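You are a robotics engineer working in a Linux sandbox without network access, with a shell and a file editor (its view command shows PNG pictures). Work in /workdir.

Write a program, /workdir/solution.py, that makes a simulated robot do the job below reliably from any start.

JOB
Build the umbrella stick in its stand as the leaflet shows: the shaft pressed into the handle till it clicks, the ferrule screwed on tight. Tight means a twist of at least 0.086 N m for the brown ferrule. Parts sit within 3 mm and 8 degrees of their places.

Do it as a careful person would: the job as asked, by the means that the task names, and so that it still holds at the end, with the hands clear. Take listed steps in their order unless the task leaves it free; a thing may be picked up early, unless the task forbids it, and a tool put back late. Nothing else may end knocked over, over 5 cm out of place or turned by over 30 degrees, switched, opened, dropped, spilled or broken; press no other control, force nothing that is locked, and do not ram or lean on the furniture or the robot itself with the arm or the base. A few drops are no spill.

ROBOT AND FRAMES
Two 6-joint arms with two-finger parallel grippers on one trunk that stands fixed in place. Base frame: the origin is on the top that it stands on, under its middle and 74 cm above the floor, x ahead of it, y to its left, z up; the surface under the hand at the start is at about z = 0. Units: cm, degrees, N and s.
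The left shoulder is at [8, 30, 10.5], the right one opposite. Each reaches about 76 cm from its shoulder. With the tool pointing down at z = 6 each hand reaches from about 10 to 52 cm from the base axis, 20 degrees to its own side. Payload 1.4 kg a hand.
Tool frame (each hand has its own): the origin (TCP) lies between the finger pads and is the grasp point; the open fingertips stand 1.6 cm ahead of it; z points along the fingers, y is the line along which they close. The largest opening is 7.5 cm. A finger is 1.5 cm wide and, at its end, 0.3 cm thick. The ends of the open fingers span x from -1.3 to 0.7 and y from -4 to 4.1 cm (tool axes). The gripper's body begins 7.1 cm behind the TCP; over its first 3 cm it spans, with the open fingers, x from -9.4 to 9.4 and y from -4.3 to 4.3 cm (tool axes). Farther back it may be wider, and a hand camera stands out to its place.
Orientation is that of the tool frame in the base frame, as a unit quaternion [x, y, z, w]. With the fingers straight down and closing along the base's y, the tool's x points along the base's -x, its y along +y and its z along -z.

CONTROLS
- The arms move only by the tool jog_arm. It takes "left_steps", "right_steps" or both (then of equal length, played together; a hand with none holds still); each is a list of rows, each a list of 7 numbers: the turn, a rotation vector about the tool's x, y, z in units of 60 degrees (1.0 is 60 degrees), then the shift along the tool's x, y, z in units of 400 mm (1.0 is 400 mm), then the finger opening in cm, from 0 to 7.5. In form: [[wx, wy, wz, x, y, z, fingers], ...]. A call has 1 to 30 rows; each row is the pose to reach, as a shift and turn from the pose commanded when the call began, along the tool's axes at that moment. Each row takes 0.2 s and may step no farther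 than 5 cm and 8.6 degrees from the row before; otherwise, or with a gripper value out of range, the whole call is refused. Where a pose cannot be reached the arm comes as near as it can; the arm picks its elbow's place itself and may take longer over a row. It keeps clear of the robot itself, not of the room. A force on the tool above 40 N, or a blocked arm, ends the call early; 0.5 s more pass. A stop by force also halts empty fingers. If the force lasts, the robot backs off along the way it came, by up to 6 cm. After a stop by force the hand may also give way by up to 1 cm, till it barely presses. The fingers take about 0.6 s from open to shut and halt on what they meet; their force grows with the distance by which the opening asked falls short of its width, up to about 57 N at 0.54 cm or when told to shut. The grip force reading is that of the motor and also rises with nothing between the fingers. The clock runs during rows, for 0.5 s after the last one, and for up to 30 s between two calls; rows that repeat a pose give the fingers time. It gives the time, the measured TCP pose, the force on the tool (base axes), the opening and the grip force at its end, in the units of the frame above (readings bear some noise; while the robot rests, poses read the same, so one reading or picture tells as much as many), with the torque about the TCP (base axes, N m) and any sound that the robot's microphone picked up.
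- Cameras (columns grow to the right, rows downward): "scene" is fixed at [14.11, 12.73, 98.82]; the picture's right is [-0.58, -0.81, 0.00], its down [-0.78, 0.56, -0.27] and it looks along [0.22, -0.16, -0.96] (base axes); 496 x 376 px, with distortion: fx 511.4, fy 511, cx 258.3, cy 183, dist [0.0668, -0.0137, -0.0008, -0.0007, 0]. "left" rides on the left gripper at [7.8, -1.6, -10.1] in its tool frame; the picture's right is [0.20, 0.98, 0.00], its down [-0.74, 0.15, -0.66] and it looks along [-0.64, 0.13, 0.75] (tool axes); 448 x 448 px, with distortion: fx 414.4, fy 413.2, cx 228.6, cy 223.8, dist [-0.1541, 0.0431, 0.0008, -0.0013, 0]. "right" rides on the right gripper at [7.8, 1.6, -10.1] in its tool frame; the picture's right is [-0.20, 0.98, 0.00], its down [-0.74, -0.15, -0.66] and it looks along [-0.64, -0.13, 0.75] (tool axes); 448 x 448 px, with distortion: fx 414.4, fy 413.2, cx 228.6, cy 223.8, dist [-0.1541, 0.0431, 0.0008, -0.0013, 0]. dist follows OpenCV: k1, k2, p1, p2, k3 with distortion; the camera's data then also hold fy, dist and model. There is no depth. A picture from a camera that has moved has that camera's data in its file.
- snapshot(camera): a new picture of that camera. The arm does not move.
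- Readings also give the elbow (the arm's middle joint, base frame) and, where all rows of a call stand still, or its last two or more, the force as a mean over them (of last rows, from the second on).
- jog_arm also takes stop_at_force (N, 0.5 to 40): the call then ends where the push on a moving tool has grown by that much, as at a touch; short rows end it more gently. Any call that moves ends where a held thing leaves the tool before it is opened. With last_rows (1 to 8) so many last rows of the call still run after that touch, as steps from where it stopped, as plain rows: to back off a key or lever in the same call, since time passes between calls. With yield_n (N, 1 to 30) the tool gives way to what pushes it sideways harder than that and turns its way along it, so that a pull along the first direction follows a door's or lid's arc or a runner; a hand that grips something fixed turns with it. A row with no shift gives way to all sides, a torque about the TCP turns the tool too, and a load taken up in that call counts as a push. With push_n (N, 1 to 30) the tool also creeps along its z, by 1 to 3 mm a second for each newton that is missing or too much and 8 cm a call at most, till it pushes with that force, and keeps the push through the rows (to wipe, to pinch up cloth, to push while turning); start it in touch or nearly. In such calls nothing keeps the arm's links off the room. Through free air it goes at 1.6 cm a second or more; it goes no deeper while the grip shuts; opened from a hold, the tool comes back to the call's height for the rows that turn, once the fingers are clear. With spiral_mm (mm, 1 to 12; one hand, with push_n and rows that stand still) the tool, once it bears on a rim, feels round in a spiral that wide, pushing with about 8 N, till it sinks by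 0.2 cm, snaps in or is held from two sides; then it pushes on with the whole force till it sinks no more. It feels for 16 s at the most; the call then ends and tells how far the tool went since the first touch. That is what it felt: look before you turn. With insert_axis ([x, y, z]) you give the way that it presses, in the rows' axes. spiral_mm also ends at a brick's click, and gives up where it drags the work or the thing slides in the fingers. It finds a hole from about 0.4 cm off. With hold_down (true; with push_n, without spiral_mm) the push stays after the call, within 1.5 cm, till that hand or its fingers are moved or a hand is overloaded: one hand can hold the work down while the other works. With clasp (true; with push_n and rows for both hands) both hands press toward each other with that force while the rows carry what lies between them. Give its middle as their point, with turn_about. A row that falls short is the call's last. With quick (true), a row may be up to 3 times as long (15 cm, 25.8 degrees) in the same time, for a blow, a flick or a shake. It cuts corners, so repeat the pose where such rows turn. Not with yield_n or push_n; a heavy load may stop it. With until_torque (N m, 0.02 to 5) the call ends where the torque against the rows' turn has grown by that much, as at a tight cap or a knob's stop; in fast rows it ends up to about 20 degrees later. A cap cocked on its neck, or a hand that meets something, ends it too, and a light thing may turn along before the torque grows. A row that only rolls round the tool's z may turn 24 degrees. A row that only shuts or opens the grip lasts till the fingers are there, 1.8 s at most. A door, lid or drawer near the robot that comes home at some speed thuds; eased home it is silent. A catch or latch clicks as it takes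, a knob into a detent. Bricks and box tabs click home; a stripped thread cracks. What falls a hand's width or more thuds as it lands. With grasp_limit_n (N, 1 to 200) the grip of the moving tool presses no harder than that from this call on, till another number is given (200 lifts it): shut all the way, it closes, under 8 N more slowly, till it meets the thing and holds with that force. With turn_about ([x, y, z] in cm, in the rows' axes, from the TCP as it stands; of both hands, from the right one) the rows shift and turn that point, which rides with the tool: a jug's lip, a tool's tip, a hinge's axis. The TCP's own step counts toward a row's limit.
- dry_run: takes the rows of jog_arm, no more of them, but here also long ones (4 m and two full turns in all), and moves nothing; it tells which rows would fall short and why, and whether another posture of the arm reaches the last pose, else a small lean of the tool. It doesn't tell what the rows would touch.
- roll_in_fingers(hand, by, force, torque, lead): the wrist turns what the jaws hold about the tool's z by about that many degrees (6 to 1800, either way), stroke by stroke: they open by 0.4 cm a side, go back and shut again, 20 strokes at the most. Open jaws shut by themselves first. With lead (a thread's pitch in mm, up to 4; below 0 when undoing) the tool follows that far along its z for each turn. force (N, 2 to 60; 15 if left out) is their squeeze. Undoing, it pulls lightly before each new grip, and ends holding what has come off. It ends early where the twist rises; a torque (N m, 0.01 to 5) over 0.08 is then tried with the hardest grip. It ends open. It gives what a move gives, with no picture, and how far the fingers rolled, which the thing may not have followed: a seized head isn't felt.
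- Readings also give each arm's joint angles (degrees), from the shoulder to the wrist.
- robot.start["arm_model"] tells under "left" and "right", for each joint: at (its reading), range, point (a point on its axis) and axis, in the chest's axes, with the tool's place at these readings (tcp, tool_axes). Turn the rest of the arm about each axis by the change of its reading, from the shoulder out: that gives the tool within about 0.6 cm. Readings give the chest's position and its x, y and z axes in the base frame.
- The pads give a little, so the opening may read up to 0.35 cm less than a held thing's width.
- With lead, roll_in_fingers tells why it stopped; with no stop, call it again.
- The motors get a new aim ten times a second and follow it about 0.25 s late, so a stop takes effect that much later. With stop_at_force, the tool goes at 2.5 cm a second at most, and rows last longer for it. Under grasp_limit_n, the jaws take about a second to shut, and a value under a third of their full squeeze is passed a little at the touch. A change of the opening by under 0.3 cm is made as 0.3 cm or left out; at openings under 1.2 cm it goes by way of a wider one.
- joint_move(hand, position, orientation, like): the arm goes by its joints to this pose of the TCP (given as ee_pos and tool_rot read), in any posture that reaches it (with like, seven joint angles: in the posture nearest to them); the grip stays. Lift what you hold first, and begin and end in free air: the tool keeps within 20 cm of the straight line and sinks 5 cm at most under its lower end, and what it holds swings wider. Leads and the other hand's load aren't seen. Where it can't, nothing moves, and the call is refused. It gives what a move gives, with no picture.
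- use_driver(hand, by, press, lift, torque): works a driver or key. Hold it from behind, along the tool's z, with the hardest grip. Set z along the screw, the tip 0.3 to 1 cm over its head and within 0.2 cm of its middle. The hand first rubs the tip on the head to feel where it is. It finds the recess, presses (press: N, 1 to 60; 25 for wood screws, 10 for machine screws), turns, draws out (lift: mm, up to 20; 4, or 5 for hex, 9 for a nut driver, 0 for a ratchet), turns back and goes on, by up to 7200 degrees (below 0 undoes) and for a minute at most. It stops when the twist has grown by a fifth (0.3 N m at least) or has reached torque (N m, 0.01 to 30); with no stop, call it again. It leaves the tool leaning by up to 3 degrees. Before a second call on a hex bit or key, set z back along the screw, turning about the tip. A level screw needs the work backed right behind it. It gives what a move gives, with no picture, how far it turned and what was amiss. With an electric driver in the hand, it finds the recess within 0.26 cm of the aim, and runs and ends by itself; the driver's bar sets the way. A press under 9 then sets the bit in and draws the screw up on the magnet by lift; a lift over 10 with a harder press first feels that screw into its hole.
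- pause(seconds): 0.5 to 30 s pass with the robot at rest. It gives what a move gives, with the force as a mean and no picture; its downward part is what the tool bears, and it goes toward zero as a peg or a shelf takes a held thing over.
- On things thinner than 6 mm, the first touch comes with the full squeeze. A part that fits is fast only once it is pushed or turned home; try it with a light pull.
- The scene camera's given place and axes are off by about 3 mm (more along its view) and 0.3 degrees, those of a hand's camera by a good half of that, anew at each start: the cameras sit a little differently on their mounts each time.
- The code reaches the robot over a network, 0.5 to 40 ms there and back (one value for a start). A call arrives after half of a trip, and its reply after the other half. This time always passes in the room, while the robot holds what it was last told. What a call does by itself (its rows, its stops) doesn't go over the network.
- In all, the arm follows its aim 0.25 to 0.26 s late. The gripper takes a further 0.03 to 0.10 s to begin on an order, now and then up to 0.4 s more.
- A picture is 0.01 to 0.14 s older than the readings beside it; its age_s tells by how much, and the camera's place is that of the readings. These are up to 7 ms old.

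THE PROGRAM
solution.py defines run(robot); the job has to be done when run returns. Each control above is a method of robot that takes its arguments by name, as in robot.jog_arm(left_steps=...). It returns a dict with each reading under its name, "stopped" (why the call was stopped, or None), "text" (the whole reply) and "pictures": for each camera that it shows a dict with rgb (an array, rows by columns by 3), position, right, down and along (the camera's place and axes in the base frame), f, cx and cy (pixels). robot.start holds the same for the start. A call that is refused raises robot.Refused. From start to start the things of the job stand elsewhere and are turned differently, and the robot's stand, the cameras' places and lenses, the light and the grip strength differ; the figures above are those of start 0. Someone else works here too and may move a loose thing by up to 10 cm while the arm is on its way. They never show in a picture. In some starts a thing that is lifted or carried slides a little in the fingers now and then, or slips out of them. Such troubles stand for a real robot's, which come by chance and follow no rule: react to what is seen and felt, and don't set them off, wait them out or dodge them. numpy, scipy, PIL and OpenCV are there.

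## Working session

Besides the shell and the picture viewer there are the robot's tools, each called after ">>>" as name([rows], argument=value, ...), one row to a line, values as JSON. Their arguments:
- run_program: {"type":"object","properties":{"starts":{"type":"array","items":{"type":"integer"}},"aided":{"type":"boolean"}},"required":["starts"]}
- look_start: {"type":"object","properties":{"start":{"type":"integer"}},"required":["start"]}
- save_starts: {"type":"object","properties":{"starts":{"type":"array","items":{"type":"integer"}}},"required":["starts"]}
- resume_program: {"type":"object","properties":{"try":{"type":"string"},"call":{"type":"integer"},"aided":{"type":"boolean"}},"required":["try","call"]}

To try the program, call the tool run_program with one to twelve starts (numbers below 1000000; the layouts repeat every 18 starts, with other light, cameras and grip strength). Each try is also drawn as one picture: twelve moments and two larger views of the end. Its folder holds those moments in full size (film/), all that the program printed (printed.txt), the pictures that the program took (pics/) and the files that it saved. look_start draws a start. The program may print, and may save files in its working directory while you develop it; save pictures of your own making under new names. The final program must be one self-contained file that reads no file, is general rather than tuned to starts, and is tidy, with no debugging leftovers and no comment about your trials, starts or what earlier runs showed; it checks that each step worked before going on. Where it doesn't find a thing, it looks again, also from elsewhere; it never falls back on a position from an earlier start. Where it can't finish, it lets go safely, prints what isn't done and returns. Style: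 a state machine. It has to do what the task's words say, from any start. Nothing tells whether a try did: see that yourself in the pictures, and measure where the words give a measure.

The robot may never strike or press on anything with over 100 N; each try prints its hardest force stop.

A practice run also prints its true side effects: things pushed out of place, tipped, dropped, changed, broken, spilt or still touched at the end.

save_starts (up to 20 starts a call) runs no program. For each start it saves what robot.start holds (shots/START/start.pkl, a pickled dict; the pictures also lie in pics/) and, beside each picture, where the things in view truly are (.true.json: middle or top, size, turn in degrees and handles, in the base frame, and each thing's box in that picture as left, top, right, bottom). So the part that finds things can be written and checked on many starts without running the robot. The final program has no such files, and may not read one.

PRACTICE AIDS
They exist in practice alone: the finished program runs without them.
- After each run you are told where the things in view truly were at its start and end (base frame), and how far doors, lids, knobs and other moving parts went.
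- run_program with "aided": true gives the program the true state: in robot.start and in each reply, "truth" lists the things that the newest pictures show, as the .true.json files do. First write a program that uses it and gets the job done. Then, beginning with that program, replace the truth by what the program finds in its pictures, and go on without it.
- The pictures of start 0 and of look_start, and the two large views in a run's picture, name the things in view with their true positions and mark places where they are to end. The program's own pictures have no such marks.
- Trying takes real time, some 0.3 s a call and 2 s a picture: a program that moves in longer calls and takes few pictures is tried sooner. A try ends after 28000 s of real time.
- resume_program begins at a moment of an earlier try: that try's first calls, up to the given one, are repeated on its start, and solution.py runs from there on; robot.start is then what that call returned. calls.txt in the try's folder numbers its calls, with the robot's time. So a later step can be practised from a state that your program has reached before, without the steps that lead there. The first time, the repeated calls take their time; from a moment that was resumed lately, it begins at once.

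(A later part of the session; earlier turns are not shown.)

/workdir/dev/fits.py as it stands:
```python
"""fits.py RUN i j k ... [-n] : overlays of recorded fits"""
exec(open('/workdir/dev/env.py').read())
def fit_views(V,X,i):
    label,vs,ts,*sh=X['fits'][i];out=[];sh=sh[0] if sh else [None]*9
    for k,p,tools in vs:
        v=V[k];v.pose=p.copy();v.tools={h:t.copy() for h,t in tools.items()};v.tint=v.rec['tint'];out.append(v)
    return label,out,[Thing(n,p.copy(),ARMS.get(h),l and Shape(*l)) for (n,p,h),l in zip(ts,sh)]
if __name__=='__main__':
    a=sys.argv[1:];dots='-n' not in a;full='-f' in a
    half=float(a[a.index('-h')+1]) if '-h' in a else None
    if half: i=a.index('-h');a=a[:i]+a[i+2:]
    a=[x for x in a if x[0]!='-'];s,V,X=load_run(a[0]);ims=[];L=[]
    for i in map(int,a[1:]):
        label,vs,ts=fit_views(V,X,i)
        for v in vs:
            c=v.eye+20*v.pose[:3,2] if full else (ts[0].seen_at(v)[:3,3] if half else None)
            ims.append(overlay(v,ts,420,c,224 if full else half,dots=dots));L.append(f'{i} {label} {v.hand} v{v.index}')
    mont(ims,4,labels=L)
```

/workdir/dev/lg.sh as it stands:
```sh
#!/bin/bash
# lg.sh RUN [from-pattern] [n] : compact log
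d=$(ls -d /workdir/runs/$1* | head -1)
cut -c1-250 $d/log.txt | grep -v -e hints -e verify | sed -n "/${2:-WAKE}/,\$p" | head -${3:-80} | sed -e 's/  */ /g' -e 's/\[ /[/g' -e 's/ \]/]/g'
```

View /workdir/v/a.png

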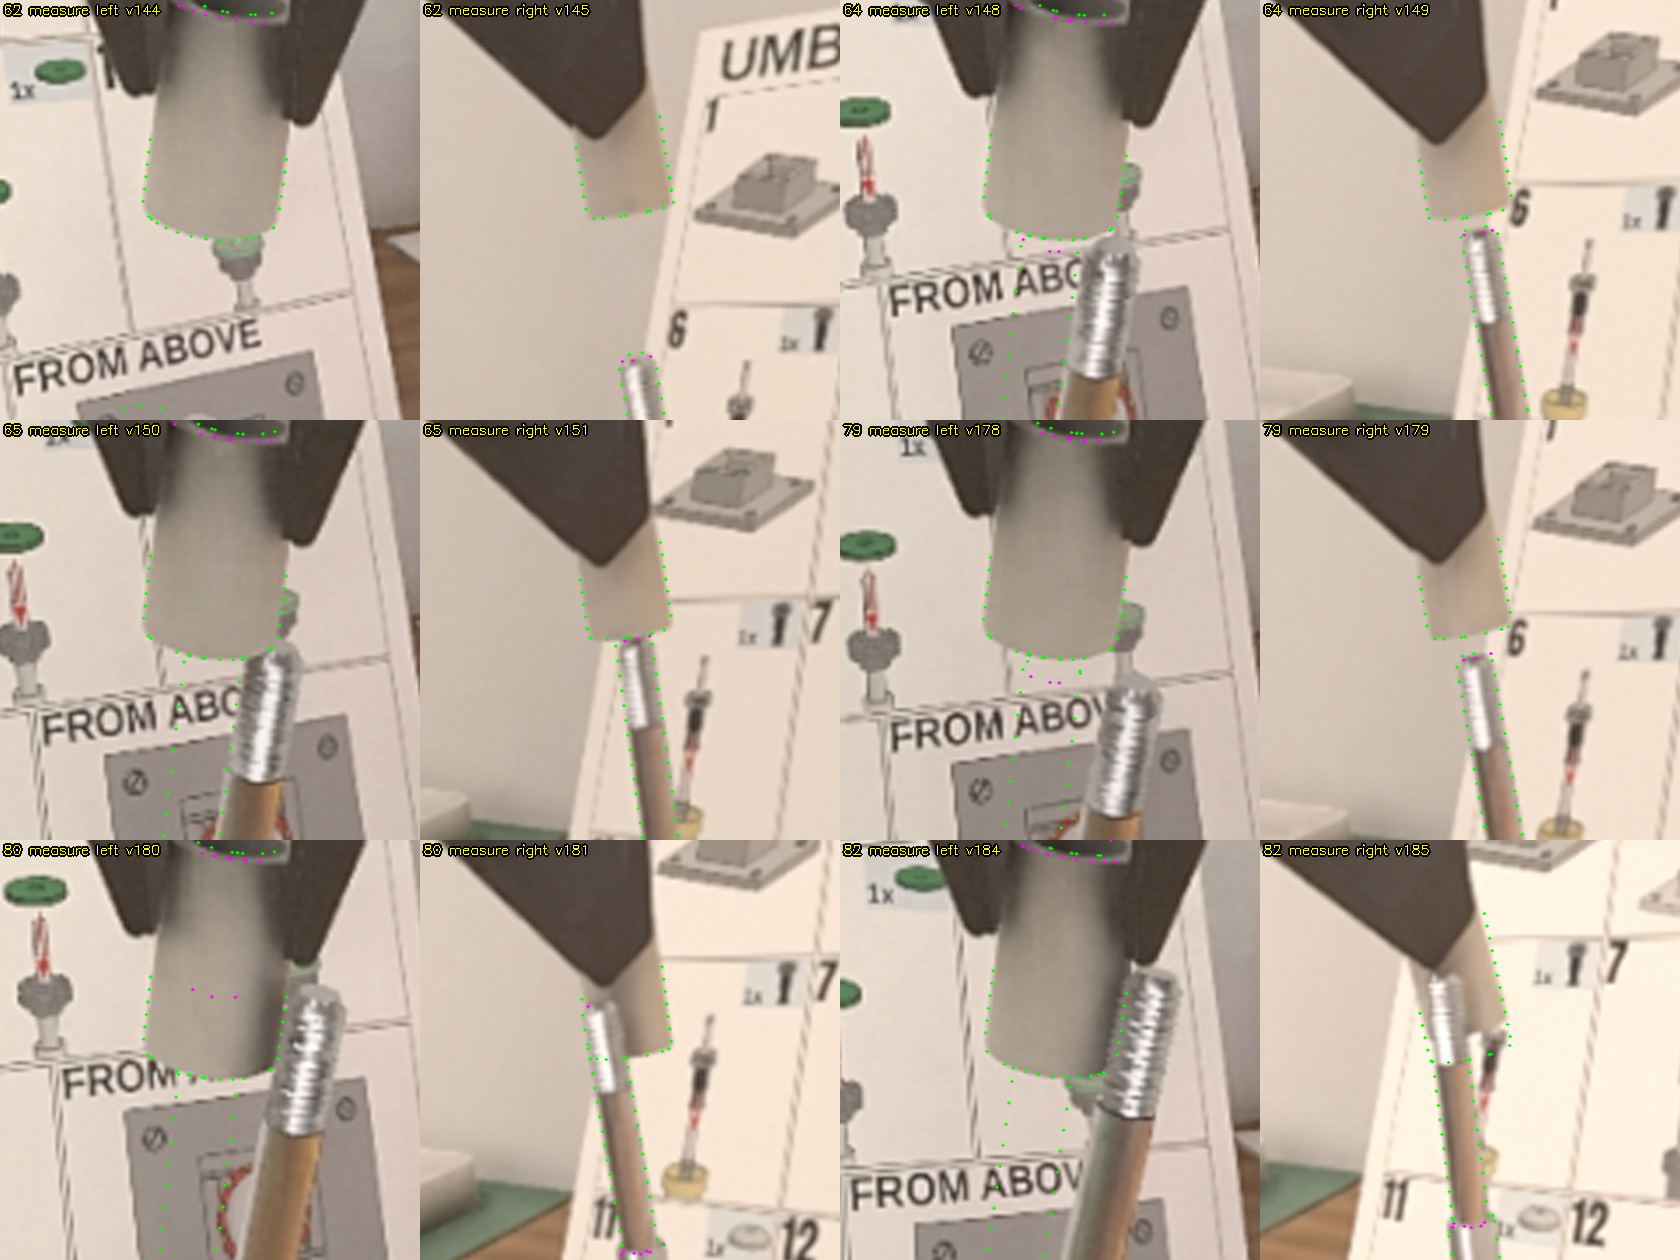

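```bash
cd /workdir; python3 dev/fits.py 016_start5 62 63 50 34 -f
```

```text
(no output)
```

View /workdir/v/a.png

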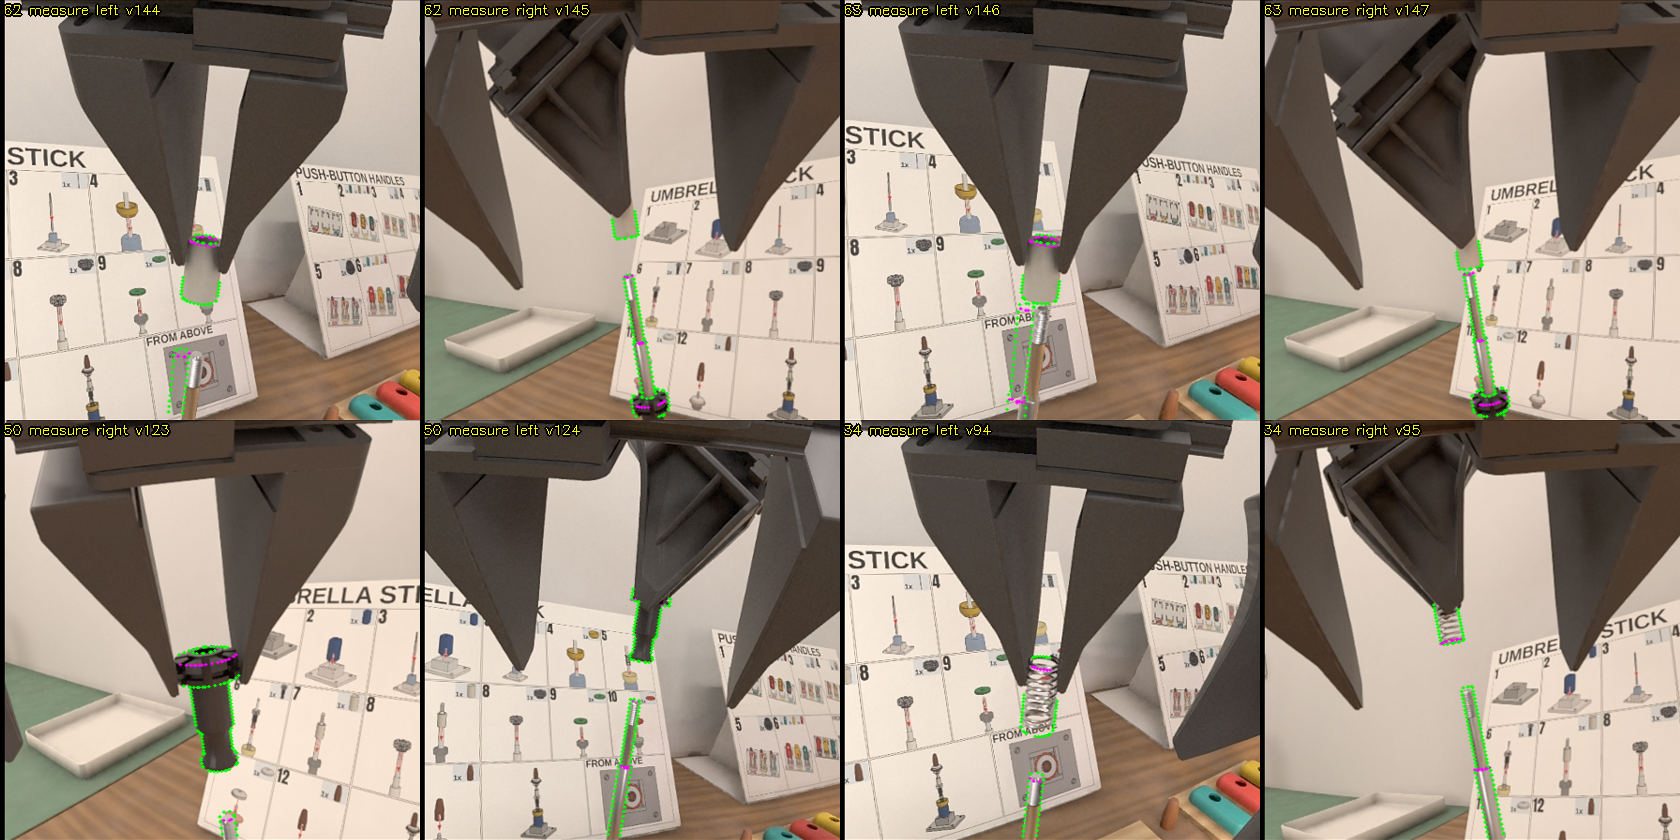

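```bash
cd /workdir; grep -h -e "on stand" -e TROUBLE runs/016_start5/log.txt | cut -c1-200 | sed -e 's/  */ /g'; echo; dev/lg.sh 016_start7 "SURVEY" 90 | cut -c1-170
```

```text
[111 237s] TROUBLE a move ended early: out of reach 
[115 241s] on stand [0.6 0.21 0.15 0.15] 7 <35.0 4.5 3.6 t0 y-92> <35.0 4.5 3.6 t0 y-92>
[121 255s] TROUBLE it is no longer where it was 
[188 366s] on stand [0.51 0.33 0.32 0.32] 18 <35.0 4.5 12.6 t0 y-107> <35.0 4.5 3.6 t0 y-91>
[238 440s] on stand [0.82 0.39 0.13 0.04 0. 0. 0. 0. 0. 0. 0. 0. 0. 0. 0. 0. 0. ] 30 <35.0 4.5 7.3 t0 y-141> <35.0 4.5 3.6 t0 y-91>
[310 538s] on stand [0.52 0.26 0.26 0.13 0.23 0.16 0.14 0.15 0.13 0.13 0.16 0.14 0.15 0.11 0.1 0.08 0.09] 46 <35.1 4.5 8.0 t0 y-59> <35.0 4.5 3.6 t0 y-91>
[361 608s] on stand [0.74 0.31 0.2 0.14 0.1 0.08 0.05 0.05 0.05 0.06 0.06 0.04 0.05 0.04] 58 <35.1 4.5 11.5 t0 y-2> <35.0 4.5 3.6 t0 y-91>
[497 758s] TROUBLE a straight move is out of reach 
[501 764s] on stand [0.13 0.12 0.11 0.11 0.17 0.16 0.15 0.15 0.13] 90 <41.2 12.2 0.7 t90 y7> <35.0 4.5 3.6 t0 y-91>
[506 776s] on stand [0.28 0.16 0.12 0.11 0.12 0.12 0.14 0.11 0.08] 91 <41.2 12.2 0.7 t90 y7> <35.0 4.5 3.6 t0 y-91>
[573 875s] on stand [0.63 0.14 0.03 0.02 0.01] 104 <35.0 4.6 18.0 t0 y96> <35.0 4.5 3.6 t0 y-90>
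[618 935s] on stand [0.63 0.07 0. 0. ] 115 <35.0 4.5 18.8 t0 y-90> <35.0 4.5 3.6 t0 y-90>
[657 986s] on stand [0.74 0.15 0.01 0.01] 124 <35.0 4.5 19.1 t0 y-115> <35.0 4.5 3.6 t0 y-90>
[690 1030s] on stand [0.38 0.18 0.09] 132 <35.0 4.5 19.6 t0 y-76> <35.0 4.5 3.6 t0 y-90>
[953 1598s] on stand [0.21 0.07] 143 <35.0 4.5 21.9 t0 y-92> <35.0 4.5 3.6 t0 y-88>
[958 1605s] on stand [0.3 0.1] 144 <35.0 4.5 21.9 t0 y-92> <35.0 4.5 3.6 t0 y-88>

[7 16s] == SURVEY None
[52 102s] calibrated 22 8165 [array([1.87, 0.13, -0.61, -4.37, -1.41, 0.46]), array([-2.18, 0.78, -0.62, 2.66, 1.77, 2.24])] [-0.71 -0.49 0.] [array([35.5 , 3.18]), array
[52 102s] holder [0.29 0.16 0.13 0.13]
[52 102s] holder [42.3 21.71 0.9] 2 0.31 [-0.07 -0.07 -0.07] [0.2 -0.13 0.]
[65 149s] == NEXT None
[65 149s] == PICK handle
[65 149s] grasp left False lean -90 world 1 az -106 open 4.7 [35.36 11.79 2.23]
[69 164s] glance 0 0.57 [0.01 -0.12 0.07] [0.27 -1.22 -0.38] <34.9 15.6 2.4 t90 y165>
[71 166s] glance 1 0.55 [-0.01 0.02 -0.01] [0.19 -0.42 -0.19] <34.9 15.6 2.4 t90 y165>
[76 173s] gripped 2.96 22.4
[78 176s] lifted 2 2.96 0.49 <34.8 15.7 7.2 t90 y165>
[78 176s] == SET_ASIDE handle
[78 176s] resting place [23.32 -2.47 1.5] [-0.47 0.88 0.] 0.05627358595394118
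[88 201s] == NEXT handle
[88 201s] == PICK handle
[88 201s] grasp left False lean -90 world -0 az -62 open 4.7 [23.42 -2.75 0.94]
[91 207s] glance 3 0.82 [-0.13 -0.06 -0.01] [0.55 -0.6 0.1] <21.6 0.6 1.5 t90 y-149>
[93 209s] glance 4 0.85 [0.15 0.09 0.01] [-0.97 0.98 -0.26] <21.6 0.6 1.5 t90 y-149>
[97 215s] gripped 2.96 22.7
[99 219s] lifted 5 2.96 0.5 <21.7 0.6 6.0 t85 y-150>
[99 219s] == SET_ASIDE handle
[99 219s] resting place [23.32 -2.47 1.5] [-0.47 0.88 0.] -0.1832877375515265
[108 239s] == NEXT handle
[108 239s] == PICK handle
[108 239s] grasp left False lean -90 world -0 az -62 open 4.7 [23.48 -2.73 0.97]
[111 245s] glance 6 0.78 [0.01 0.07 -0.02] [-0.59 0.52 -0.03] <21.6 0.6 1.5 t90 y-150>
[113 247s] glance 7 0.81 [-0.04 -0.08 0.02] [-1.47 1.72 -0.42] <21.6 0.6 1.5 t90 y-150>
[118 254s] gripped 2.96 21.5
[120 258s] lifted 8 2.96 0.69 <21.7 0.7 6.3 t90 y-150>
[120 258s] == SET_ASIDE handle
[120 258s] resting place [23.32 -2.47 1.5] [-0.47 0.88 0.] 0.1425412273970179
[129 278s] == NEXT handle
[129 278s] == PICK handle
[129 278s] grasp left False lean -90 world -0 az -61 open 4.7 [23.6 -2.63 0.95]
[132 284s] glance 9 0.82 [0. 0.02 -0.01] [-0.29 0.3 0.11] <21.7 0.7 1.5 t90 y-149>
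[134 286s] glance 10 0.8 [0.02 -0.01 0.01] [0.33 -0.29 -0.17] <21.7 0.7 1.5 t90 y-149>
[137 291s] gripped 2.96 22.1
[139 294s] lifted 11 2.96 0.75 <21.7 0.6 6.5 t90 y-149>
[139 294s] == SET_ASIDE handle
[139 294s] resting place [23.32 -2.47 1.5] [-0.47 0.88 0.] -0.38912905189674557
[148 314s] == NEXT handle
[148 314s] == PICK handle
[148 314s] grasp left False lean 90 world -1 az -62 open 4.7 [20.67 2.63 1.01]
[151 320s] glance 12 0.78 [0.02 0.04 -0.01] [-0.59 0.23 0.57] <21.4 1.0 1.5 t90 y-149>
[153 322s] glance 13 0.77 [0.01 -0.02 0.01] [1.08 -1.49 0.07] <21.4 1.0 1.5 t90 y-149>
[157 328s] gripped 2.94 21.2
[159 332s] lifted 14 2.94 0.77 <21.5 1.0 6.2 t90 y-149>
[159 332s] == SET_ASIDE handle
[159 332s] resting place [20.68 2.47 1.5] [0.47 -0.88 -0.] -0.05134862704742119
[168 351s] == NEXT handle
[168 351s] == PICK handle
[168 351s] grasp left False lean -90 world -0 az -63 open 4.7 [23.25 -2.61 0.95]
[171 357s] glance 15 0.81 [0.01 0. 0.] [-0.24 0.31 0.04] <21.5 0.7 1.5 t90 y-150>
[173 359s] glance 16 0.81 [0.01 -0.03 0.02] [0.34 -0.26 0.07] <21.5 0.7 1.5 t90 y-150>
[177 365s] gripped 2.96 22.1
[179 368s] lifted 17 2.96 0.8 <21.4 0.6 6.4 t90 y-150>
[179 368s] == SET_ASIDE handle
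[179 368s] resting place [23.32 -2.47 1.5] [-0.47 0.88 0.] -0.18499440625226457
[188 389s] == NEXT handle
[188 389s] == PICK handle
[188 389s] grasp left False lean -90 world -0 az -62 open 4.7 [23.46 -2.66 0.95]
[191 395s] glance 18 0.82 [-0.15 -0.04 -0.03] [-1.42 1.23 -0.38] <21.6 0.7 1.5 t90 y-149>
[193 397s] glance 19 0.81 [0.1 0. 0.03] [-0.32 1.22 0.06] <21.6 0.7 1.5 t90 y-149>
[198 404s] gripped 2.98 21.3
[200 408s] lifted 20 2.98 0.71 <21.7 0.7 6.4 t90 y-150>
[200 408s] == SET_ASIDE handle
[200 408s] == FINISH handle
[200 408s] resting place [23.32 -2.47 1.5] [-0.47 0.88 -0.] 0.06596114854944266
```

```bash
cd /workdir; dev/lg.sh 016_start13 "SURVEY" 400 | grep -v -e measure -e sank -e lowered -e press -e settle -e glance| cut -c1-170
```

```text
[7 16s] == SURVEY None
[52 101s] calibrated 22 8995 [array([0.52, 0.13, -0.5 , -1.8 , 0.87, 2.31]), array([-0.95, 0.17, -0.38, -0.48, -1.28, 0.49])] [-0.08 -1.08 0.] [array([30.31, -0.62]), arr
[52 101s] holder [0.29 0.11 0.1 0.09]
[52 101s] holder [36.98 17.34 0.9] 2 0.33 [-0.07 -0.07 0.] [-0.07 -0.07 0.]
[71 163s] == NEXT None
[71 163s] == PICK runner
[71 163s] grasp right False lean -90 world -2 az 20 open 4.0 [25.94 -5.07 0.72]
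[81 176s] gripped 2.16 11.6
[83 180s] lifted 2 2.16 0.54 <23.5 -5.9 5.8 t82 y107>
[83 180s] == SET_ASIDE runner
[83 180s] resting place [16.71 2.08 1.13] [-0.32 -0.95 -0.] -0.192979933298247
[92 202s] == NEXT runner
[92 202s] == PICK handle
[92 202s] grasp left True lean 38 world 38 az -34 open 4.7 [30.07 27.46 -0.15]
[104 226s] gripped 2.94 25.8
[106 230s] lifted 5 2.94 0.47 <29.3 27.5 7.6 t0 y146>
[106 230s] == SEAT handle
[139 266s] enter 0 depth 0.58 beside 0.18
[142 274s] == CHECK handle
[144 274s] on stand [0.57 0.21 0.17 0.15] 13 <30.0 -0.5 3.6 t0 y89> <30.0 -0.5 3.6 t0 y89>
[144 274s] == NEXT handle
[144 274s] == PICK shaft
[144 274s] grasp right True lean 57 world 57 az 60 open 2.5 [36.91 17.28 0.9]
[154 295s] gripped 0.69 50.1
[156 299s] lifted 16 0.69 0.52 <36.3 17.6 13.8 t1 y-90>
[156 299s] == INSERT shaft
[170 313s] enter 0 depth 0.94 beside 0.03
[172 318s] == PRESS shaft
[188 345s] REPLY None ['heard: snap']
[194 359s] == CHECK shaft
[196 359s] on stand [0.58 0.39 0.36 0.36] 21 <30.0 -0.5 12.6 t0 y-97> <30.0 -0.5 3.6 t0 y90>
[196 359s] == NEXT shaft
[196 359s] == PICK cup
[196 359s] grasp left True lean 38 world 38 az -95 open 5.5 [32.55 4.02 0.85]
[207 381s] gripped 3.75 7.6
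[209 384s] lifted 24 3.75 0.6 <32.1 4.1 6.4 t0 y-14>
[209 384s] == THREAD cup
[224 402s] enter 0 depth 0.80 beside 0.15
[264 442s] enter 0 depth 0.84 beside 0.03
[269 455s] == CHECK cup
[271 455s] on stand [0.81 0.35 0.1 0.04 0.01 0. 0. 0. 0. 0. 0. 0. 0. 0. 0. 0. 0.] 35 <30.0 -0.5 7.3 t0 y30> <30.0 -0.5 3.6 t0 y90>
[271 455s] == NEXT cup
[271 455s] == PICK spring
[271 455s] grasp left True lean 38 world 38 az -35 open 2.9 [40.34 -0.61 -0.19]
[284 478s] gripped 1.15 10.6
[286 481s] lifted 38 1.15 0.38 <39.8 -0.4 6.0 t0 y71>
[286 481s] == THREAD spring
[309 508s] enter 0 depth 0.77 beside 0.18
[333 530s] enter 0 depth 0.80 beside 0.01
[339 546s] == CHECK spring
[341 546s] on stand [0.56 0.26 0.26 0.17 0.16 0.13 0.14 0.15 0.13 0.13 0.13 0.11 0.16 0.11 0.1 0.07 0.08] 49 <30.0 -0.5 8.0 t0 y57> <30.0 -0.5 3.6 t0 y90>
[341 546s] == NEXT spring
[341 546s] == PICK runner
[341 546s] grasp right False lean -90 world 4 az 71 open 4.0 [17.18 2.53 0.86]
[352 566s] gripped 2.16 10.6
[354 570s] lifted 52 2.16 0.38 <16.2 0.4 5.8 t82 y163>
[354 570s] == SET_ASIDE runner
[354 570s] resting place [16.71 2.08 1.13] [-0.32 -0.95 0.] -0.22037968847366649
[364 592s] == NEXT runner
[364 592s] == PICK runner
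[364 592s] grasp right False lean -90 world 3 az 71 open 4.0 [16.88 2.07 0.77]
[372 605s] gripped 2.16 10.9
[374 609s] lifted 55 2.16 0.4 <15.8 0.0 5.7 t82 y160>
[374 609s] == SET_ASIDE runner
[374 609s] resting place [16.71 2.08 1.13] [-0.32 -0.95 0.] 0.0001650274534346075
[383 629s] == NEXT runner
[383 629s] == PICK runner
[383 629s] grasp right False lean -90 world 4 az 71 open 4.0 [16.94 2.47 0.52]
[391 643s] gripped 2.16 10.4
[393 646s] lifted 58 2.16 0.48 <15.7 0.2 5.7 t82 y159>
[393 646s] == SET_ASIDE runner
[393 646s] resting place [16.71 2.08 1.13] [-0.32 -0.95 -0.] 0.07980942164563104
[402 667s] == NEXT runner
[402 667s] == PICK runner
[402 667s] grasp right False lean -90 world 3 az 66 open 4.0 [16.66 2.15 0.95]
[410 680s] gripped 2.16 10.0
[412 684s] lifted 61 2.16 0.43 <15.4 0.2 5.8 t82 y162>
[412 684s] == SET_ASIDE runner
[412 684s] resting place [16.71 2.08 1.13] [-0.32 -0.95 -0.] -0.06810679966163231
[422 705s] == NEXT runner
[422 705s] == PICK runner
[422 705s] grasp right False lean -90 world 2 az 73 open 4.0 [16.84 2.16 0.86]
[430 720s] gripped 2.16 10.7
[432 723s] lifted 64 2.16 0.43 <16.0 0.1 5.8 t83 y164>
[432 723s] == SET_ASIDE runner
[432 723s] == FINISH runner
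[432 723s] resting place [16.71 2.08 1.13] [-0.32 -0.95 0.] -0.11395565288660518
```

```bash
cd /workdir; dev/lg.sh 016_start14 "SURVEY" 900 | grep -v -e measure -e sank -e lowered -e press -e settle -e glance -e gripped -e lifted | cut -c1-170
```

```text
[7 16s] == SURVEY None
[52 100s] calibrated 22 6536 [array([-0.44, 0.38, -0.53, 1.22, 0.37, 0.36]), array([0.88, 0.21, -0.24, -0.82, 0.28, -4.28])] [-0.27 -0.9 0.] [array([34.7 , 4.79]), array(
[52 100s] holder [0.28 0.11 0.1 0.09]
[52 100s] holder [37.88 29.31 0.9] 2 0.3 [-0.07 0. -0.07] [0. 0.07 0.]
[77 164s] == NEXT None
[77 164s] == PICK notch
[77 164s] grasp left False lean 0 world 45 az -34 open 4.1 [30.25 9.55 0.54]
[92 197s] == SET_ASIDE notch
[92 197s] resting place [22. 10. 0.] [-0. 0. 1.] -0.019214192688425703
[101 247s] == NEXT notch
[101 247s] == PICK handle
[101 247s] grasp left True lean 38 world 38 az -34 open 4.7 [43.84 2.86 -0.18]
[112 264s] == SEAT handle
[127 282s] enter 0 depth 0.70 beside 0.17
[130 290s] == CHECK handle
[132 290s] on stand [0.61 0.22 0.17 0.17] 10 <35.0 4.5 3.6 t0 y1> <35.0 4.5 3.6 t0 y1>
[132 290s] == NEXT handle
[132 290s] == PICK shaft
[132 290s] grasp right True lean 57 world 57 az 60 open 2.5 [37.88 29.37 0.9]
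[148 320s] == INSERT shaft
[179 348s] enter 0 depth 0.91 beside 0.04
[181 353s] == PRESS shaft
[198 384s] REPLY None ['heard: snap']
[204 400s] == CHECK shaft
[206 400s] on stand [0.63 0.42 0.4 0.4] 20 <35.0 4.5 12.6 t0 y-90> <35.0 4.5 3.6 t0 y0>
[206 400s] == NEXT shaft
[206 400s] == PICK cup
[206 400s] grasp left True lean 44 world 44 az -30 open 5.5 [27.45 -25.53 0.51]
[218 426s] == THREAD cup
[256 476s] enter 0 depth 0.04 beside 0.13
[287 500s] enter 1 depth 0.87 beside 0.14
[329 539s] enter 0 depth 0.81 beside 0.26
[334 553s] == CHECK cup
[336 553s] on stand [0.03 0.01 0. 0. 0. 0. 0. 0.01 0.01 0.01 0. 0. 0. 0. 0. 0. 0.] 43 <13.8 -15.1 0.9 t0 y-89> <35.0 4.5 3.6 t0 y-2>
[342 566s] on stand [0. 0. 0. 0.03 0.03 0.02 0.01 0. 0. 0. 0. 0.01 0.01 0.01 0.01 0. 0.] 44 <13.8 -15.1 0.9 t0 y-89> <35.0 4.5 3.6 t0 y-2>
[342 566s] TROUBLE it is not on the stand 
[342 566s] == RECOVER cup
[344 571s] == FIND cup
[361 606s] == PICK cup
[361 606s] grasp left True lean 38 world 38 az -84 open 5.5 [13.68 -15.2 0.25]
[373 631s] == THREAD cup
[387 647s] enter 0 depth 0.97 beside 0.18
[401 661s] enter 0 depth 1.09 beside 0.05
[406 675s] == CHECK cup
[408 675s] on stand [0.84 0.38 0.14 0.04 0.02 0.01 0. 0. 0. 0. 0. 0.01 0.01 0. 0.01 0. 0.] 55 <34.9 4.5 7.3 t0 y-51> <35.0 4.5 3.6 t0 y-2>
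[408 675s] == NEXT cup
[408 675s] == PICK spring
[408 675s] grasp left True lean 38 world 38 az -30 open 2.9 [45.76 9. -0.02]
[419 696s] == THREAD spring
[437 714s] enter 0 depth 0.71 beside 0.17
[454 731s] enter 0 depth 0.72 beside 0.05
[460 748s] == CHECK spring
[462 748s] on stand [0.5 0.25 0.24 0.15 0.15 0.16 0.16 0.14 0.14 0.13 0.1 0.09 0.12 0.08 0.09 0.05 0.09] 67 <35.0 4.5 8.0 t0 y-75> <35.0 4.5 3.6 t0 y-2>
[462 748s] == NEXT spring
[462 748s] == PICK runner
[462 748s] grasp right True lean 38 world 38 az 76 open 4.0 [17.7 2.83 -0.13]
[473 767s] == THREAD runner
[497 791s] enter 0 depth 0.50 beside 0.14
[526 816s] enter 0 depth 0.39 beside 0.05
[531 831s] == CHECK runner
[533 831s] on stand [0.77 0.25 0.17 0.1 0.11 0.08 0.05 0.03 0.04 0.06 0.07 0.05 0.05 0.07] 81 <34.9 4.5 11.5 t0 y-56> <35.0 4.5 3.6 t0 y-2>
[533 831s] == NEXT runner
[533 831s] == PICK sleeve
[533 831s] grasp right True lean 38 world 38 az 52 open 3.1 [41.58 -2.62 0.04]
[548 854s] == THREAD sleeve
[563 872s] enter 0 depth 0.73 beside 0.13
[574 883s] enter 0 depth 0.60 beside 0.03
[577 891s] == CHECK sleeve
[579 891s] on stand [0.5 0.19 0.12 0.1 0.11 0.11 0.13 0.09 0.06] 92 <35.0 4.5 14.8 t0 y129> <35.0 4.5 3.6 t0 y-2>
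[579 891s] == NEXT sleeve
[579 891s] == PICK notch
[579 891s] grasp right True lean 38 world 38 az 71 open 4.1 [22.38 9.82 -0.27]
[595 915s] == THREAD notch
[650 974s] enter 0 depth 0.22 beside 0.23
[696 1030s] enter 1 depth 0.22 beside 0.42
[696 1030s] TROUBLE a straight move is out of reach 
[696 1030s] == RECOVER notch
[696 1030s] == THREAD notch
[696 1030s] TROUBLE it sits in the fingers so that it cannot be brought to the stand 
[696 1030s] == RECOVER notch
[696 1030s] == SET_ASIDE notch
[696 1030s] resting place [22. 0. 0.] [0. -0. 1.] 24.95967336699544
[706 1087s] == NEXT notch
[706 1087s] == PICK notch
[706 1087s] grasp left True lean 38 world 38 az -56 open 4.1 [22.19 -0.15 -0.29]
[718 1114s] == THREAD notch
[733 1131s] enter 0 depth 0.63 beside 0.08
[737 1141s] == CHECK notch
[739 1141s] on stand [0.77 0.23 0.07 0.02 0.02] 116 <35.0 4.5 18.0 t0 y-28> <35.0 4.5 3.6 t0 y1>
[739 1141s] == NEXT notch
[739 1141s] == PICK washer
[739 1141s] grasp left True lean 38 world 38 az -42 open 4.5 [43.28 -10.59 1.96]
[755 1167s] == THREAD washer
[783 1192s] enter 0 depth 0.81 beside 0.06
[798 1212s] == CHECK washer
[800 1212s] on stand [0.64 0.07 0.02 0.01] 130 <35.0 4.4 18.8 t0 y-95> <35.0 4.5 3.6 t0 y1>
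[800 1212s] == NEXT washer
[800 1212s] == PICK rosette
[800 1212s] grasp right True lean 38 world 38 az 72 open 5.4 [25.41 25.64 1.88]
[816 1238s] == THREAD rosette
[841 1262s] enter 0 depth 0.88 beside 0.04
[844 1270s] == CHECK rosette
[846 1270s] on stand [0.81 0.15 0.01 0.] 139 <35.0 4.5 19.1 t0 y-97> <35.0 4.5 3.6 t0 y1>
[846 1270s] == NEXT rosette
[846 1270s] == PICK cap
[846 1270s] grasp left True lean 38 world 38 az -60 open 4.9 [29.91 -15.66 2.05]
[859 1292s] == THREAD cap
[903 1342s] enter 0 depth -0.10 beside 0.42
[903 1342s] TROUBLE a straight move is out of reach 
[903 1342s] == RECOVER cap
[904 1346s] == THREAD cap
[904 1346s] TROUBLE it sits in the fingers so that it cannot be brought to the stand 
[904 1346s] == RECOVER cap
[905 1350s] == SET_ASIDE cap
[905 1350s] TROUBLE there is no room to put it down 
[905 1350s] == RECOVER cap
[905 1350s] == SET_ASIDE cap
[905 1350s] TROUBLE there is no room to put it down 
[905 1350s] == RECOVER cap
[905 1350s] == SET_ASIDE cap
[905 1350s] TROUBLE there is no room to put it down 
[905 1350s] == RECOVER cap
[905 1350s] == SET_ASIDE cap
[905 1350s] TROUBLE there is no room to put it down 
[905 1350s] == RECOVER cap
[905 1350s] == SET_ASIDE cap
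[905 1350s] TROUBLE there is no room to put it down 
[905 1350s] == FINISH cap
[906 1352s] REPLY None ['heard: thud']
```

```bash
cd /workdir; grep -e "hints cup" -e "verify cup" -e "hints notch" -e "verify notch" runs/016_start14/log.txt | cut -c1-250; dev/lg.sh 016_start14 "PICK cup" 22 | cut -c1-230; dev/lg.sh 016_start14 "THREAD notch" 32 | cut -c1-230;  dev/lg.sh 016_start14 "PICK cap" 24 | cut -c1-230
```

```text
[58 125s] hints cup [(0.65, array([ 43., -36.])), (0.6, array([ 39., -36.])), (0.56, array([ 28., -25.])), (0.52, array([ 14., -15.]))]
[63 136s]   verify cup [ 43.27 -36.33   0.9 ] 2 0.47 [ 43.24 -36.11   1.54] [-0.35 -0.32  0.88]
[63 136s]   verify cup [ 38.93 -36.39   0.9 ] 2 0.45 [ 39.02 -36.12   1.7 ] [ 0.2  -0.32  0.93]
[65 140s]   verify cup [ 27.66 -25.26   1.56] 2 0.62 [ 27.45 -25.53   1.41] [0. 0. 1.]
[77 164s] hints notch [(0.62, array([30., 10.])), (0.16, array([43.,  3.])), (0.12, array([46.,  9.]))]
[77 164s]   verify notch [29.73  9.89  0.97] 2 0.61 [29.87  9.81  1.  ] [-0.59  0.4   0.71]
[101 247s]   verify notch [22.   10.    0.65] 2 0.66 [22.38  9.82  0.38] [-0.  0.  1.]
[347 578s] hints cup [(0.66, array([ 43., -36.])), (0.6, array([ 39., -36.])), (0.59, array([41.,  5.])), (0.52, array([ 14., -15.]))]
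[351 585s]   verify cup [ 43.27 -36.33   0.9 ] 2 0.48 [ 43.16 -36.19   1.66] [-0.33 -0.3   0.9 ]
[351 585s]   verify cup [ 38.93 -36.39   0.9 ] 2 0.46 [ 38.88 -36.28   1.63] [ 0.28 -0.29  0.91]
[357 599s]   verify cup [40.63  4.96  1.56] 2 0.52 [40.95  4.54  1.45] [0.29 0.47 0.83]
[361 606s]   verify cup [ 13.62 -15.02   1.56] 2 0.87 [ 13.68 -15.2    1.15] [0. 0. 1.]
[706 1087s]   verify notch [22.    0.    0.65] 2 0.61 [22.19 -0.15  0.36] [0. 0. 1.]
[206 400s] == PICK cup
[206 400s] grasp left True lean 44 world 44 az -30 open 5.5 [27.45 -25.53 0.51]
[210 414s] glance 21 0.44 [0.01 -0.04 0.04] [0. 0. -1.08] <13.8 -15.1 0.9 t0 y-89>
[212 416s] glance 22 0.48 [0.08 -0.01 0.21] [0. -0. 1.16] <13.8 -15.1 0.9 t0 y-89>
[216 421s] gripped 3.37 10.7
[218 426s] lifted 23 3.37 0.34 <13.8 -15.1 0.9 t0 y-89>
[218 426s] == THREAD cup
[222 434s] measure 24 0.19/0.27/0.67 held [-0.3 -0.21 -0.09] 18.2 target [-0.19 0.17 -0.16] [-0.4 0.3] [0.5 0.8 0.3 0.8] rel [0.46 -0.56 23.59] tilt 19.2 <13.8 -15.1 0.9 t0 y-89>
[226 447s] measure 25 0.40/0.40/0.67 held [0.33 -0.13 -0.46] -2.2 target [0.33 -0.22 0.17] [-0.2 0.4] [0.6 0.8 0.2 0.8] rel [-0.92 0.7 21.56] tilt 2.3 <13.8 -15.1 0.9 t0 y-89>
[226 447s] settle 0 11.9
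[231 452s] measure 26 0.31/0.32/1.00 held [-0.74 0.02 0.41] -10.0 target [0.02 -0.01 0.02] [-0.3 0.3] [0.5 0.9 0. 0.8] rel [0.43 -0.42 22.08] tilt 10.4 <13.8 -15.1 0.9 t0 y-89>
[231 452s] settle 0 8.2
[238 462s] measure 27 0.38/0.38/1.00 held [0.13 -0.04 -0.16] -0.0 target [-0.36 0.43 -0.08] [-1.4 1.5] [0.6 0.9 0.2 0.3] rel [0.12 -0.22 21.69] tilt 0.9 <13.8 -15.1 0.9 t0 y-89>
[238 462s] settle 0 3.1
[246 468s] measure 28 0.37/0.37/1.00 held [0.38 -0.04 -0.43] -0.2 target [-0.25 0.29 -0.] [-2.2 2.7] [0.5 0.8 0. 0.3] rel [-0.32 0.09 21.67] tilt 1.9 <13.8 -15.1 0.9 t0 y-89>
[246 468s] settle 0 2.1
[249 470s] measure 29 0.57/0.57/1.00 held [0.38 0.1 -0.47] 0.1 target [-0.06 0.16 0.15] [-1.9 3.] [0.5 0.8 0. 0.8] rel [-0.45 0.38 21.56] tilt 2.0 <13.8 -15.1 0.9 t0 y-89>
[249 470s] settle 0 4.0
[254 476s] sank 1.13 dq [0.02 1.3 -0.01 -1.91 0.02 0.03] [-2.2 1.7 0.]
[256 476s] measure 30 0.23/0.23/0.44 held [0.1 -0.09 -0.13] 0.1 target [0.46 -0.56 0.07] [-1. 1.7] [0.5 0.8 0. 0.2] rel [-0.06 0.12 21.29] tilt 2.1 <13.8 -15.1 0.9 t0 y-89>
[256 476s] enter 0 depth 0.04 beside 0.13
[259 479s] measure 31 0.21/0.21/0.47 held [0.01 -0.01 -0.01] 0.0 target [0.17 -0.56 0.11] [-2.6 2.3] [0.6 0.8 0. 0.4] rel [-0.4 0.64 21.61] tilt 0.9 <13.8 -15.1 0.9 t0 y-89>
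[595 915s] == THREAD notch
[599 924s] measure 96 0.72/0.72/0.66 held [0.09 0.02 -0.1] -1.2 target [0.01 -0.01 -0.08] [-0. -0.1] [0.8 0.8 0.8 0.8] rel [-0.26 -0.09 23.84] tilt 1.4 <34.7 4.4 24.4 t3 y-54>
[602 926s] measure 97 0.67/0.67/0.69 held [-0.1 -0. 0.19] -4.5 target [0.04 -0.01 0.12] [0.1 -0.3] [0.6 0.7 0.8 0.8] rel [-0.07 0.13 21.61] tilt 4.0 <34.9 4.6 22.2 t6 y-53>
[602 926s] settle 0 2.8
[609 934s] measure 98 0.75/0.75/1.00 held [0.04 0.02 0.] -6.0 target [-0.11 -0.02 -0.01] [0.1 -0.5] [0.6 0.7 0.8 0.8] rel [0.05 -0.02 21.61] tilt 6.9 <35.0 4.4 22.3 t3 y-55>
[609 934s] settle 0 3.7
[617 948s] settle 8 1.8
[619 948s] measure 99 0.61/0.61/1.00 held [0. -0.02 -0.01] -0.4 target [-0.07 -0. -0.03] [0.3 -0.6] [0.6 0.7 0.8 0.8] rel [0.04 -0.05 21.76] tilt 2.9 <35.0 4.4 22.4 t2 y-56>
[619 948s] settle 0 1.6
[627 956s] settle 8 2.2
[629 956s] measure 100 0.56/0.56/1.00 held [-0. -0.01 -0.] -0.2 target [0.08 -0.06 -0.01] [0.4 -0.5] [0.6 0.7 0.6 0.8] rel [-0.21 0. 21.51] tilt 1.5 <34.8 4.5 22.1 t4 y-56>
[629 956s] settle 0 2.0
[637 964s] settle 8 1.3
[639 964s] measure 101 0.63/0.63/1.00 held [0. 0.01 -0.05] -0.9 target [-0.05 -0.03 0.02] [0.6 -0.3] [0.5 0.7 0.8 0.8] rel [-0.04 -0.1 21.76] tilt 2.9 <34.9 4.3 22.3 t2 y-57>
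[639 964s] settle 0 1.2
[647 972s] settle 8 5.2
[648 974s] sank 0.96 dq [0.01 0.65 -0.62 -0.28 -0.02 -0.] [-3.9 -4. -0.6]
[650 974s] measure 102 0.45/0.46/0.66 held [-0.16 -0.04 0.2] 13.1 target [0.05 0.03 0.03] [0.5 -0.] [0.4 0.7 0.4 0.4] rel [0.09 0.2 21.11] tilt 10.8 <34.9 4.6 22.0 t2 y-58>
[650 974s] enter 0 depth 0.22 beside 0.23
[655 992s] measure 103 0.55/0.55/0.00 held [0.11 0.04 -0.2] -7.6 target [0.1 0.05 0.04] [0.7 -0.] [0.5 0.7 0.8 0.8] rel [-0.19 -0.32 21.64] tilt 7.3 <34.7 4.1 22.2 t9 y-58>
[655 992s] settle 0 4.6
[663 1007s] settle 8 1.9
[665 1007s] measure 104 0.65/0.65/1.00 held [-0. 0. -0.01] -1.0 target [-0.01 -0. -0.01] [0.8 -0.] [0.7 0.6 0.8 0.8] rel [-0.13 -0.13 21.72] tilt 2.1 <34.8 4.3 22.3 t3 y-57>
[665 1007s] settle 0 1.1
[673 1014s] settle 8 5.1
[675 1014s] measure 105 0.71/0.71/1.00 held [0.01 0.01 -0.02] -0.1 target [0.04 -0.04 -0.] [0.8 0.1] [0.6 0.7 0.8 0.8] rel [-0.26 0.2 21.87] tilt 1.3 <34.7 4.7 22.5 t2 y-57>
[675 1014s] settle 0 3.9
[683 1020s] measure 106 0.69/0.69/1.00 held [-0.05 -0.01 0.02] -2.3 target [-0.05 0.05 -0.02] [0.8 0.] [0.6 0.7 0.9 0.8] rel [0.06 -0.06 21.5] tilt 2.7 <35.0 4.4 22.1 t4 y-57>
[683 1020s] settle 0 1.4
[691 1028s] settle 8 1.1
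[693 1028s] measure 107 0.67/0.67/1.00 held [-0.01 -0.01 0.02] 0.2 target [0.09 -0.09 -0.] [0.7 0.1] [0.6 0.7 0.9 0.8] rel [-0.11 0.02 21.55] tilt 1.0 <34.9 4.5 22.2 t2 y-57>
[694 1030s] sank 1.07 dq [-0.01 0.26 0.55 -1.04 0.09 0.02] [-2.8 -1.2 2.1]
[846 1270s] == PICK cap
[846 1270s] grasp left True lean 38 world 38 az -60 open 4.9 [29.91 -15.66 2.05]
[850 1281s] glance 140 0.45 [-0.07 0.04 -0.13] [0. 0. 0.53] <29.9 -15.8 2.3 t0 y-95>
[852 1283s] glance 141 0.44 [-0.07 -0.06 0.02] [-0. -0. 0.56] <29.9 -15.8 2.3 t0 y-95>
[857 1289s] gripped 3.14 6.3
[859 1292s] lifted 142 3.14 0.48 <29.8 -15.8 6.4 t1 y-94>
[859 1292s] == THREAD cap
[863 1300s] measure 143 0.24/0.25/0.36 held [-0.29 -0.06 -0.38] -16.1 target [0.02 0. 0.01] [0.3 0.2] [0.4 0.6 0.5 0.7] rel [0.1 0.01 23.74] tilt 15.6 <35.1 4.5 23.8 t1 y-76>
[867 1309s] measure 144 0.25/0.27/0.45 held [-0.45 -0.04 -0.93] -0.8 target [0.02 0.02 0.04] [0.5 0.2] [0.3 0.6 0. 0.7] rel [-0.01 -0.03 23.] tilt 0.9 <35.0 4.6 22.0 t16 y-77>
[867 1309s] settle 0 9.2
[875 1319s] settle 8 1.9
[877 1319s] measure 145 0.32/0.32/1.00 held [0.05 -0.18 0.32] -0.3 target [-0.24 0.14 -0.02] [-0.3 0.3] [0.3 0.5 0. 0.7] rel [0.01 -0.31 21.5] tilt 1.3 <34.8 4.6 21.0 t12 y-76>
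[877 1319s] settle 0 4.8
[880 1320s] measure 146 0.35/0.35/1.00 held [-0.15 0.06 0.14] 3.2 target [-0.01 0.34 -0.02] [-0.5 1.3] [0.3 0.5 0. 0.7] rel [0.16 -0.39 21.48] tilt 4.8 <34.7 4.9 21.0 t12 y-76>
[880 1320s] settle 0 5.8
[888 1329s] measure 147 0.39/0.39/1.00 held [-0.06 0.01 -0.01] -2.1 target [-0.08 0.43 -0.] [-0.3 2.6] [0.3 0.6 0. 0.7] rel [0.06 -0.42 21.75] tilt 1.4 <34.6 5.4 21.2 t7 y-75>
[888 1329s] settle 0 5.9
[892 1331s] measure 148 0.37/0.37/1.00 held [0.05 -0.06 -0.28] -4.5 target [-0.12 0.44 -0.1] [-0.6 4.1] [0.3 0.5 0.1 0.7] rel [-0.12 -0.34 21.97] tilt 3.8 <34.4 5.8 21.1 t8 y-75>
[892 1331s] settle 0 4.6
[900 1340s] settle 8 4.9
[901 1342s] sank 1.37 dq [0.08 1.76 -0.65 -0.9 -0.01 -0.01] [-2.5 2.1 1.3]
[903 1342s] measure 149 0.32/0.33/0.39 held [-0.03 -0.06 -0.33] -23.9 target [0.59 -0.18 0.01] [0.9 3.3] [0.3 0.5 0. 0.7] rel [-0.02 -0.42 21.43] tilt 26.5 <35.3 5.6 20.3 t7 y-73>
[903 1342s] enter 0 depth -0.10 beside 0.42
[903 1342s] TROUBLE a straight move is out of reach 
```

View /workdir/runs/016_start14/film.png

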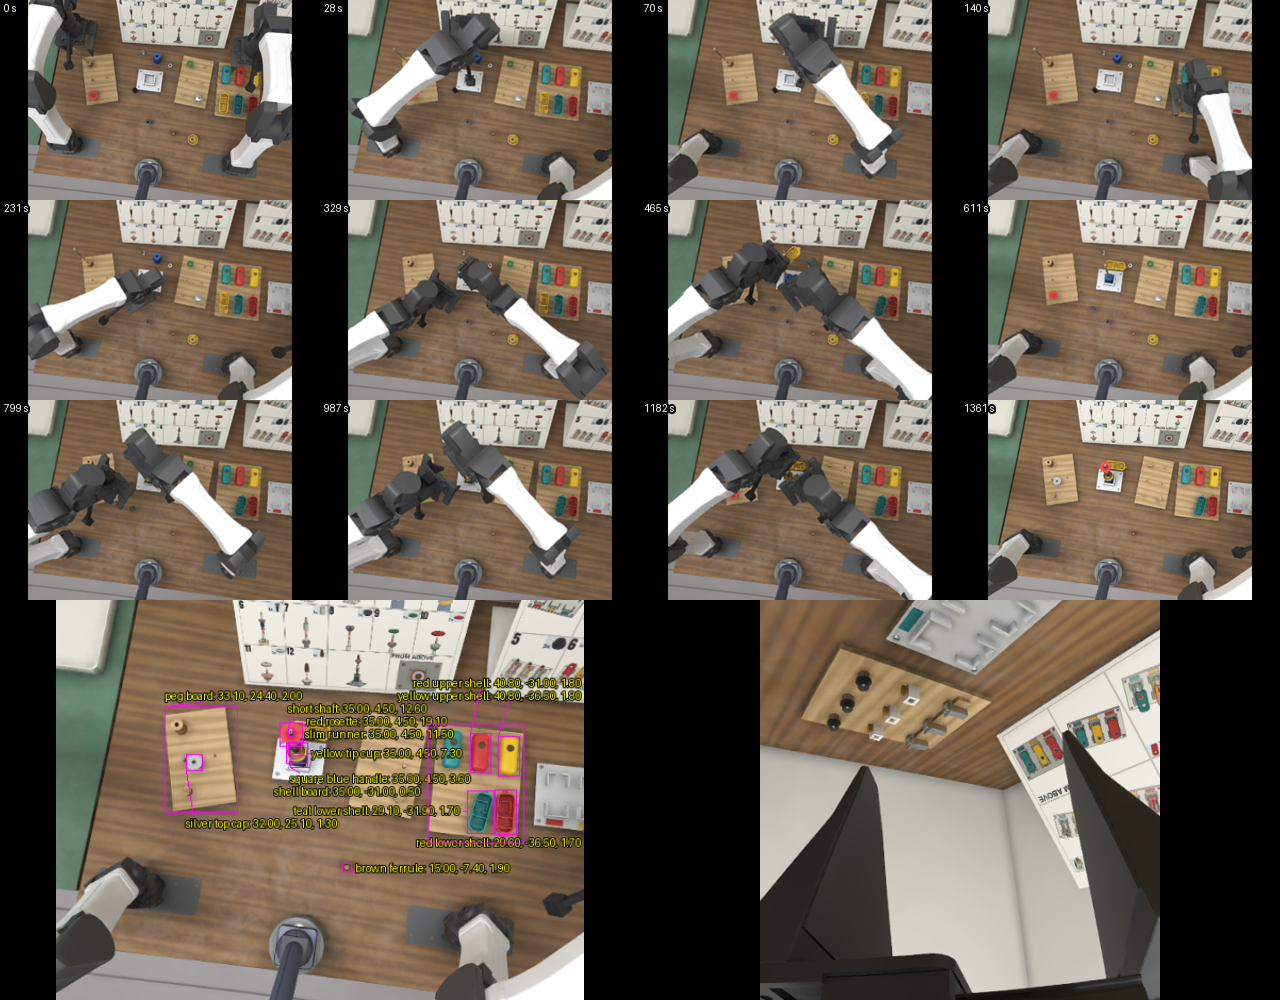

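```bash
cd /workdir; python3 dev/fits.py 016_start14 96 97 98 99 143 144 -h 75
```

```text
(no output)
```

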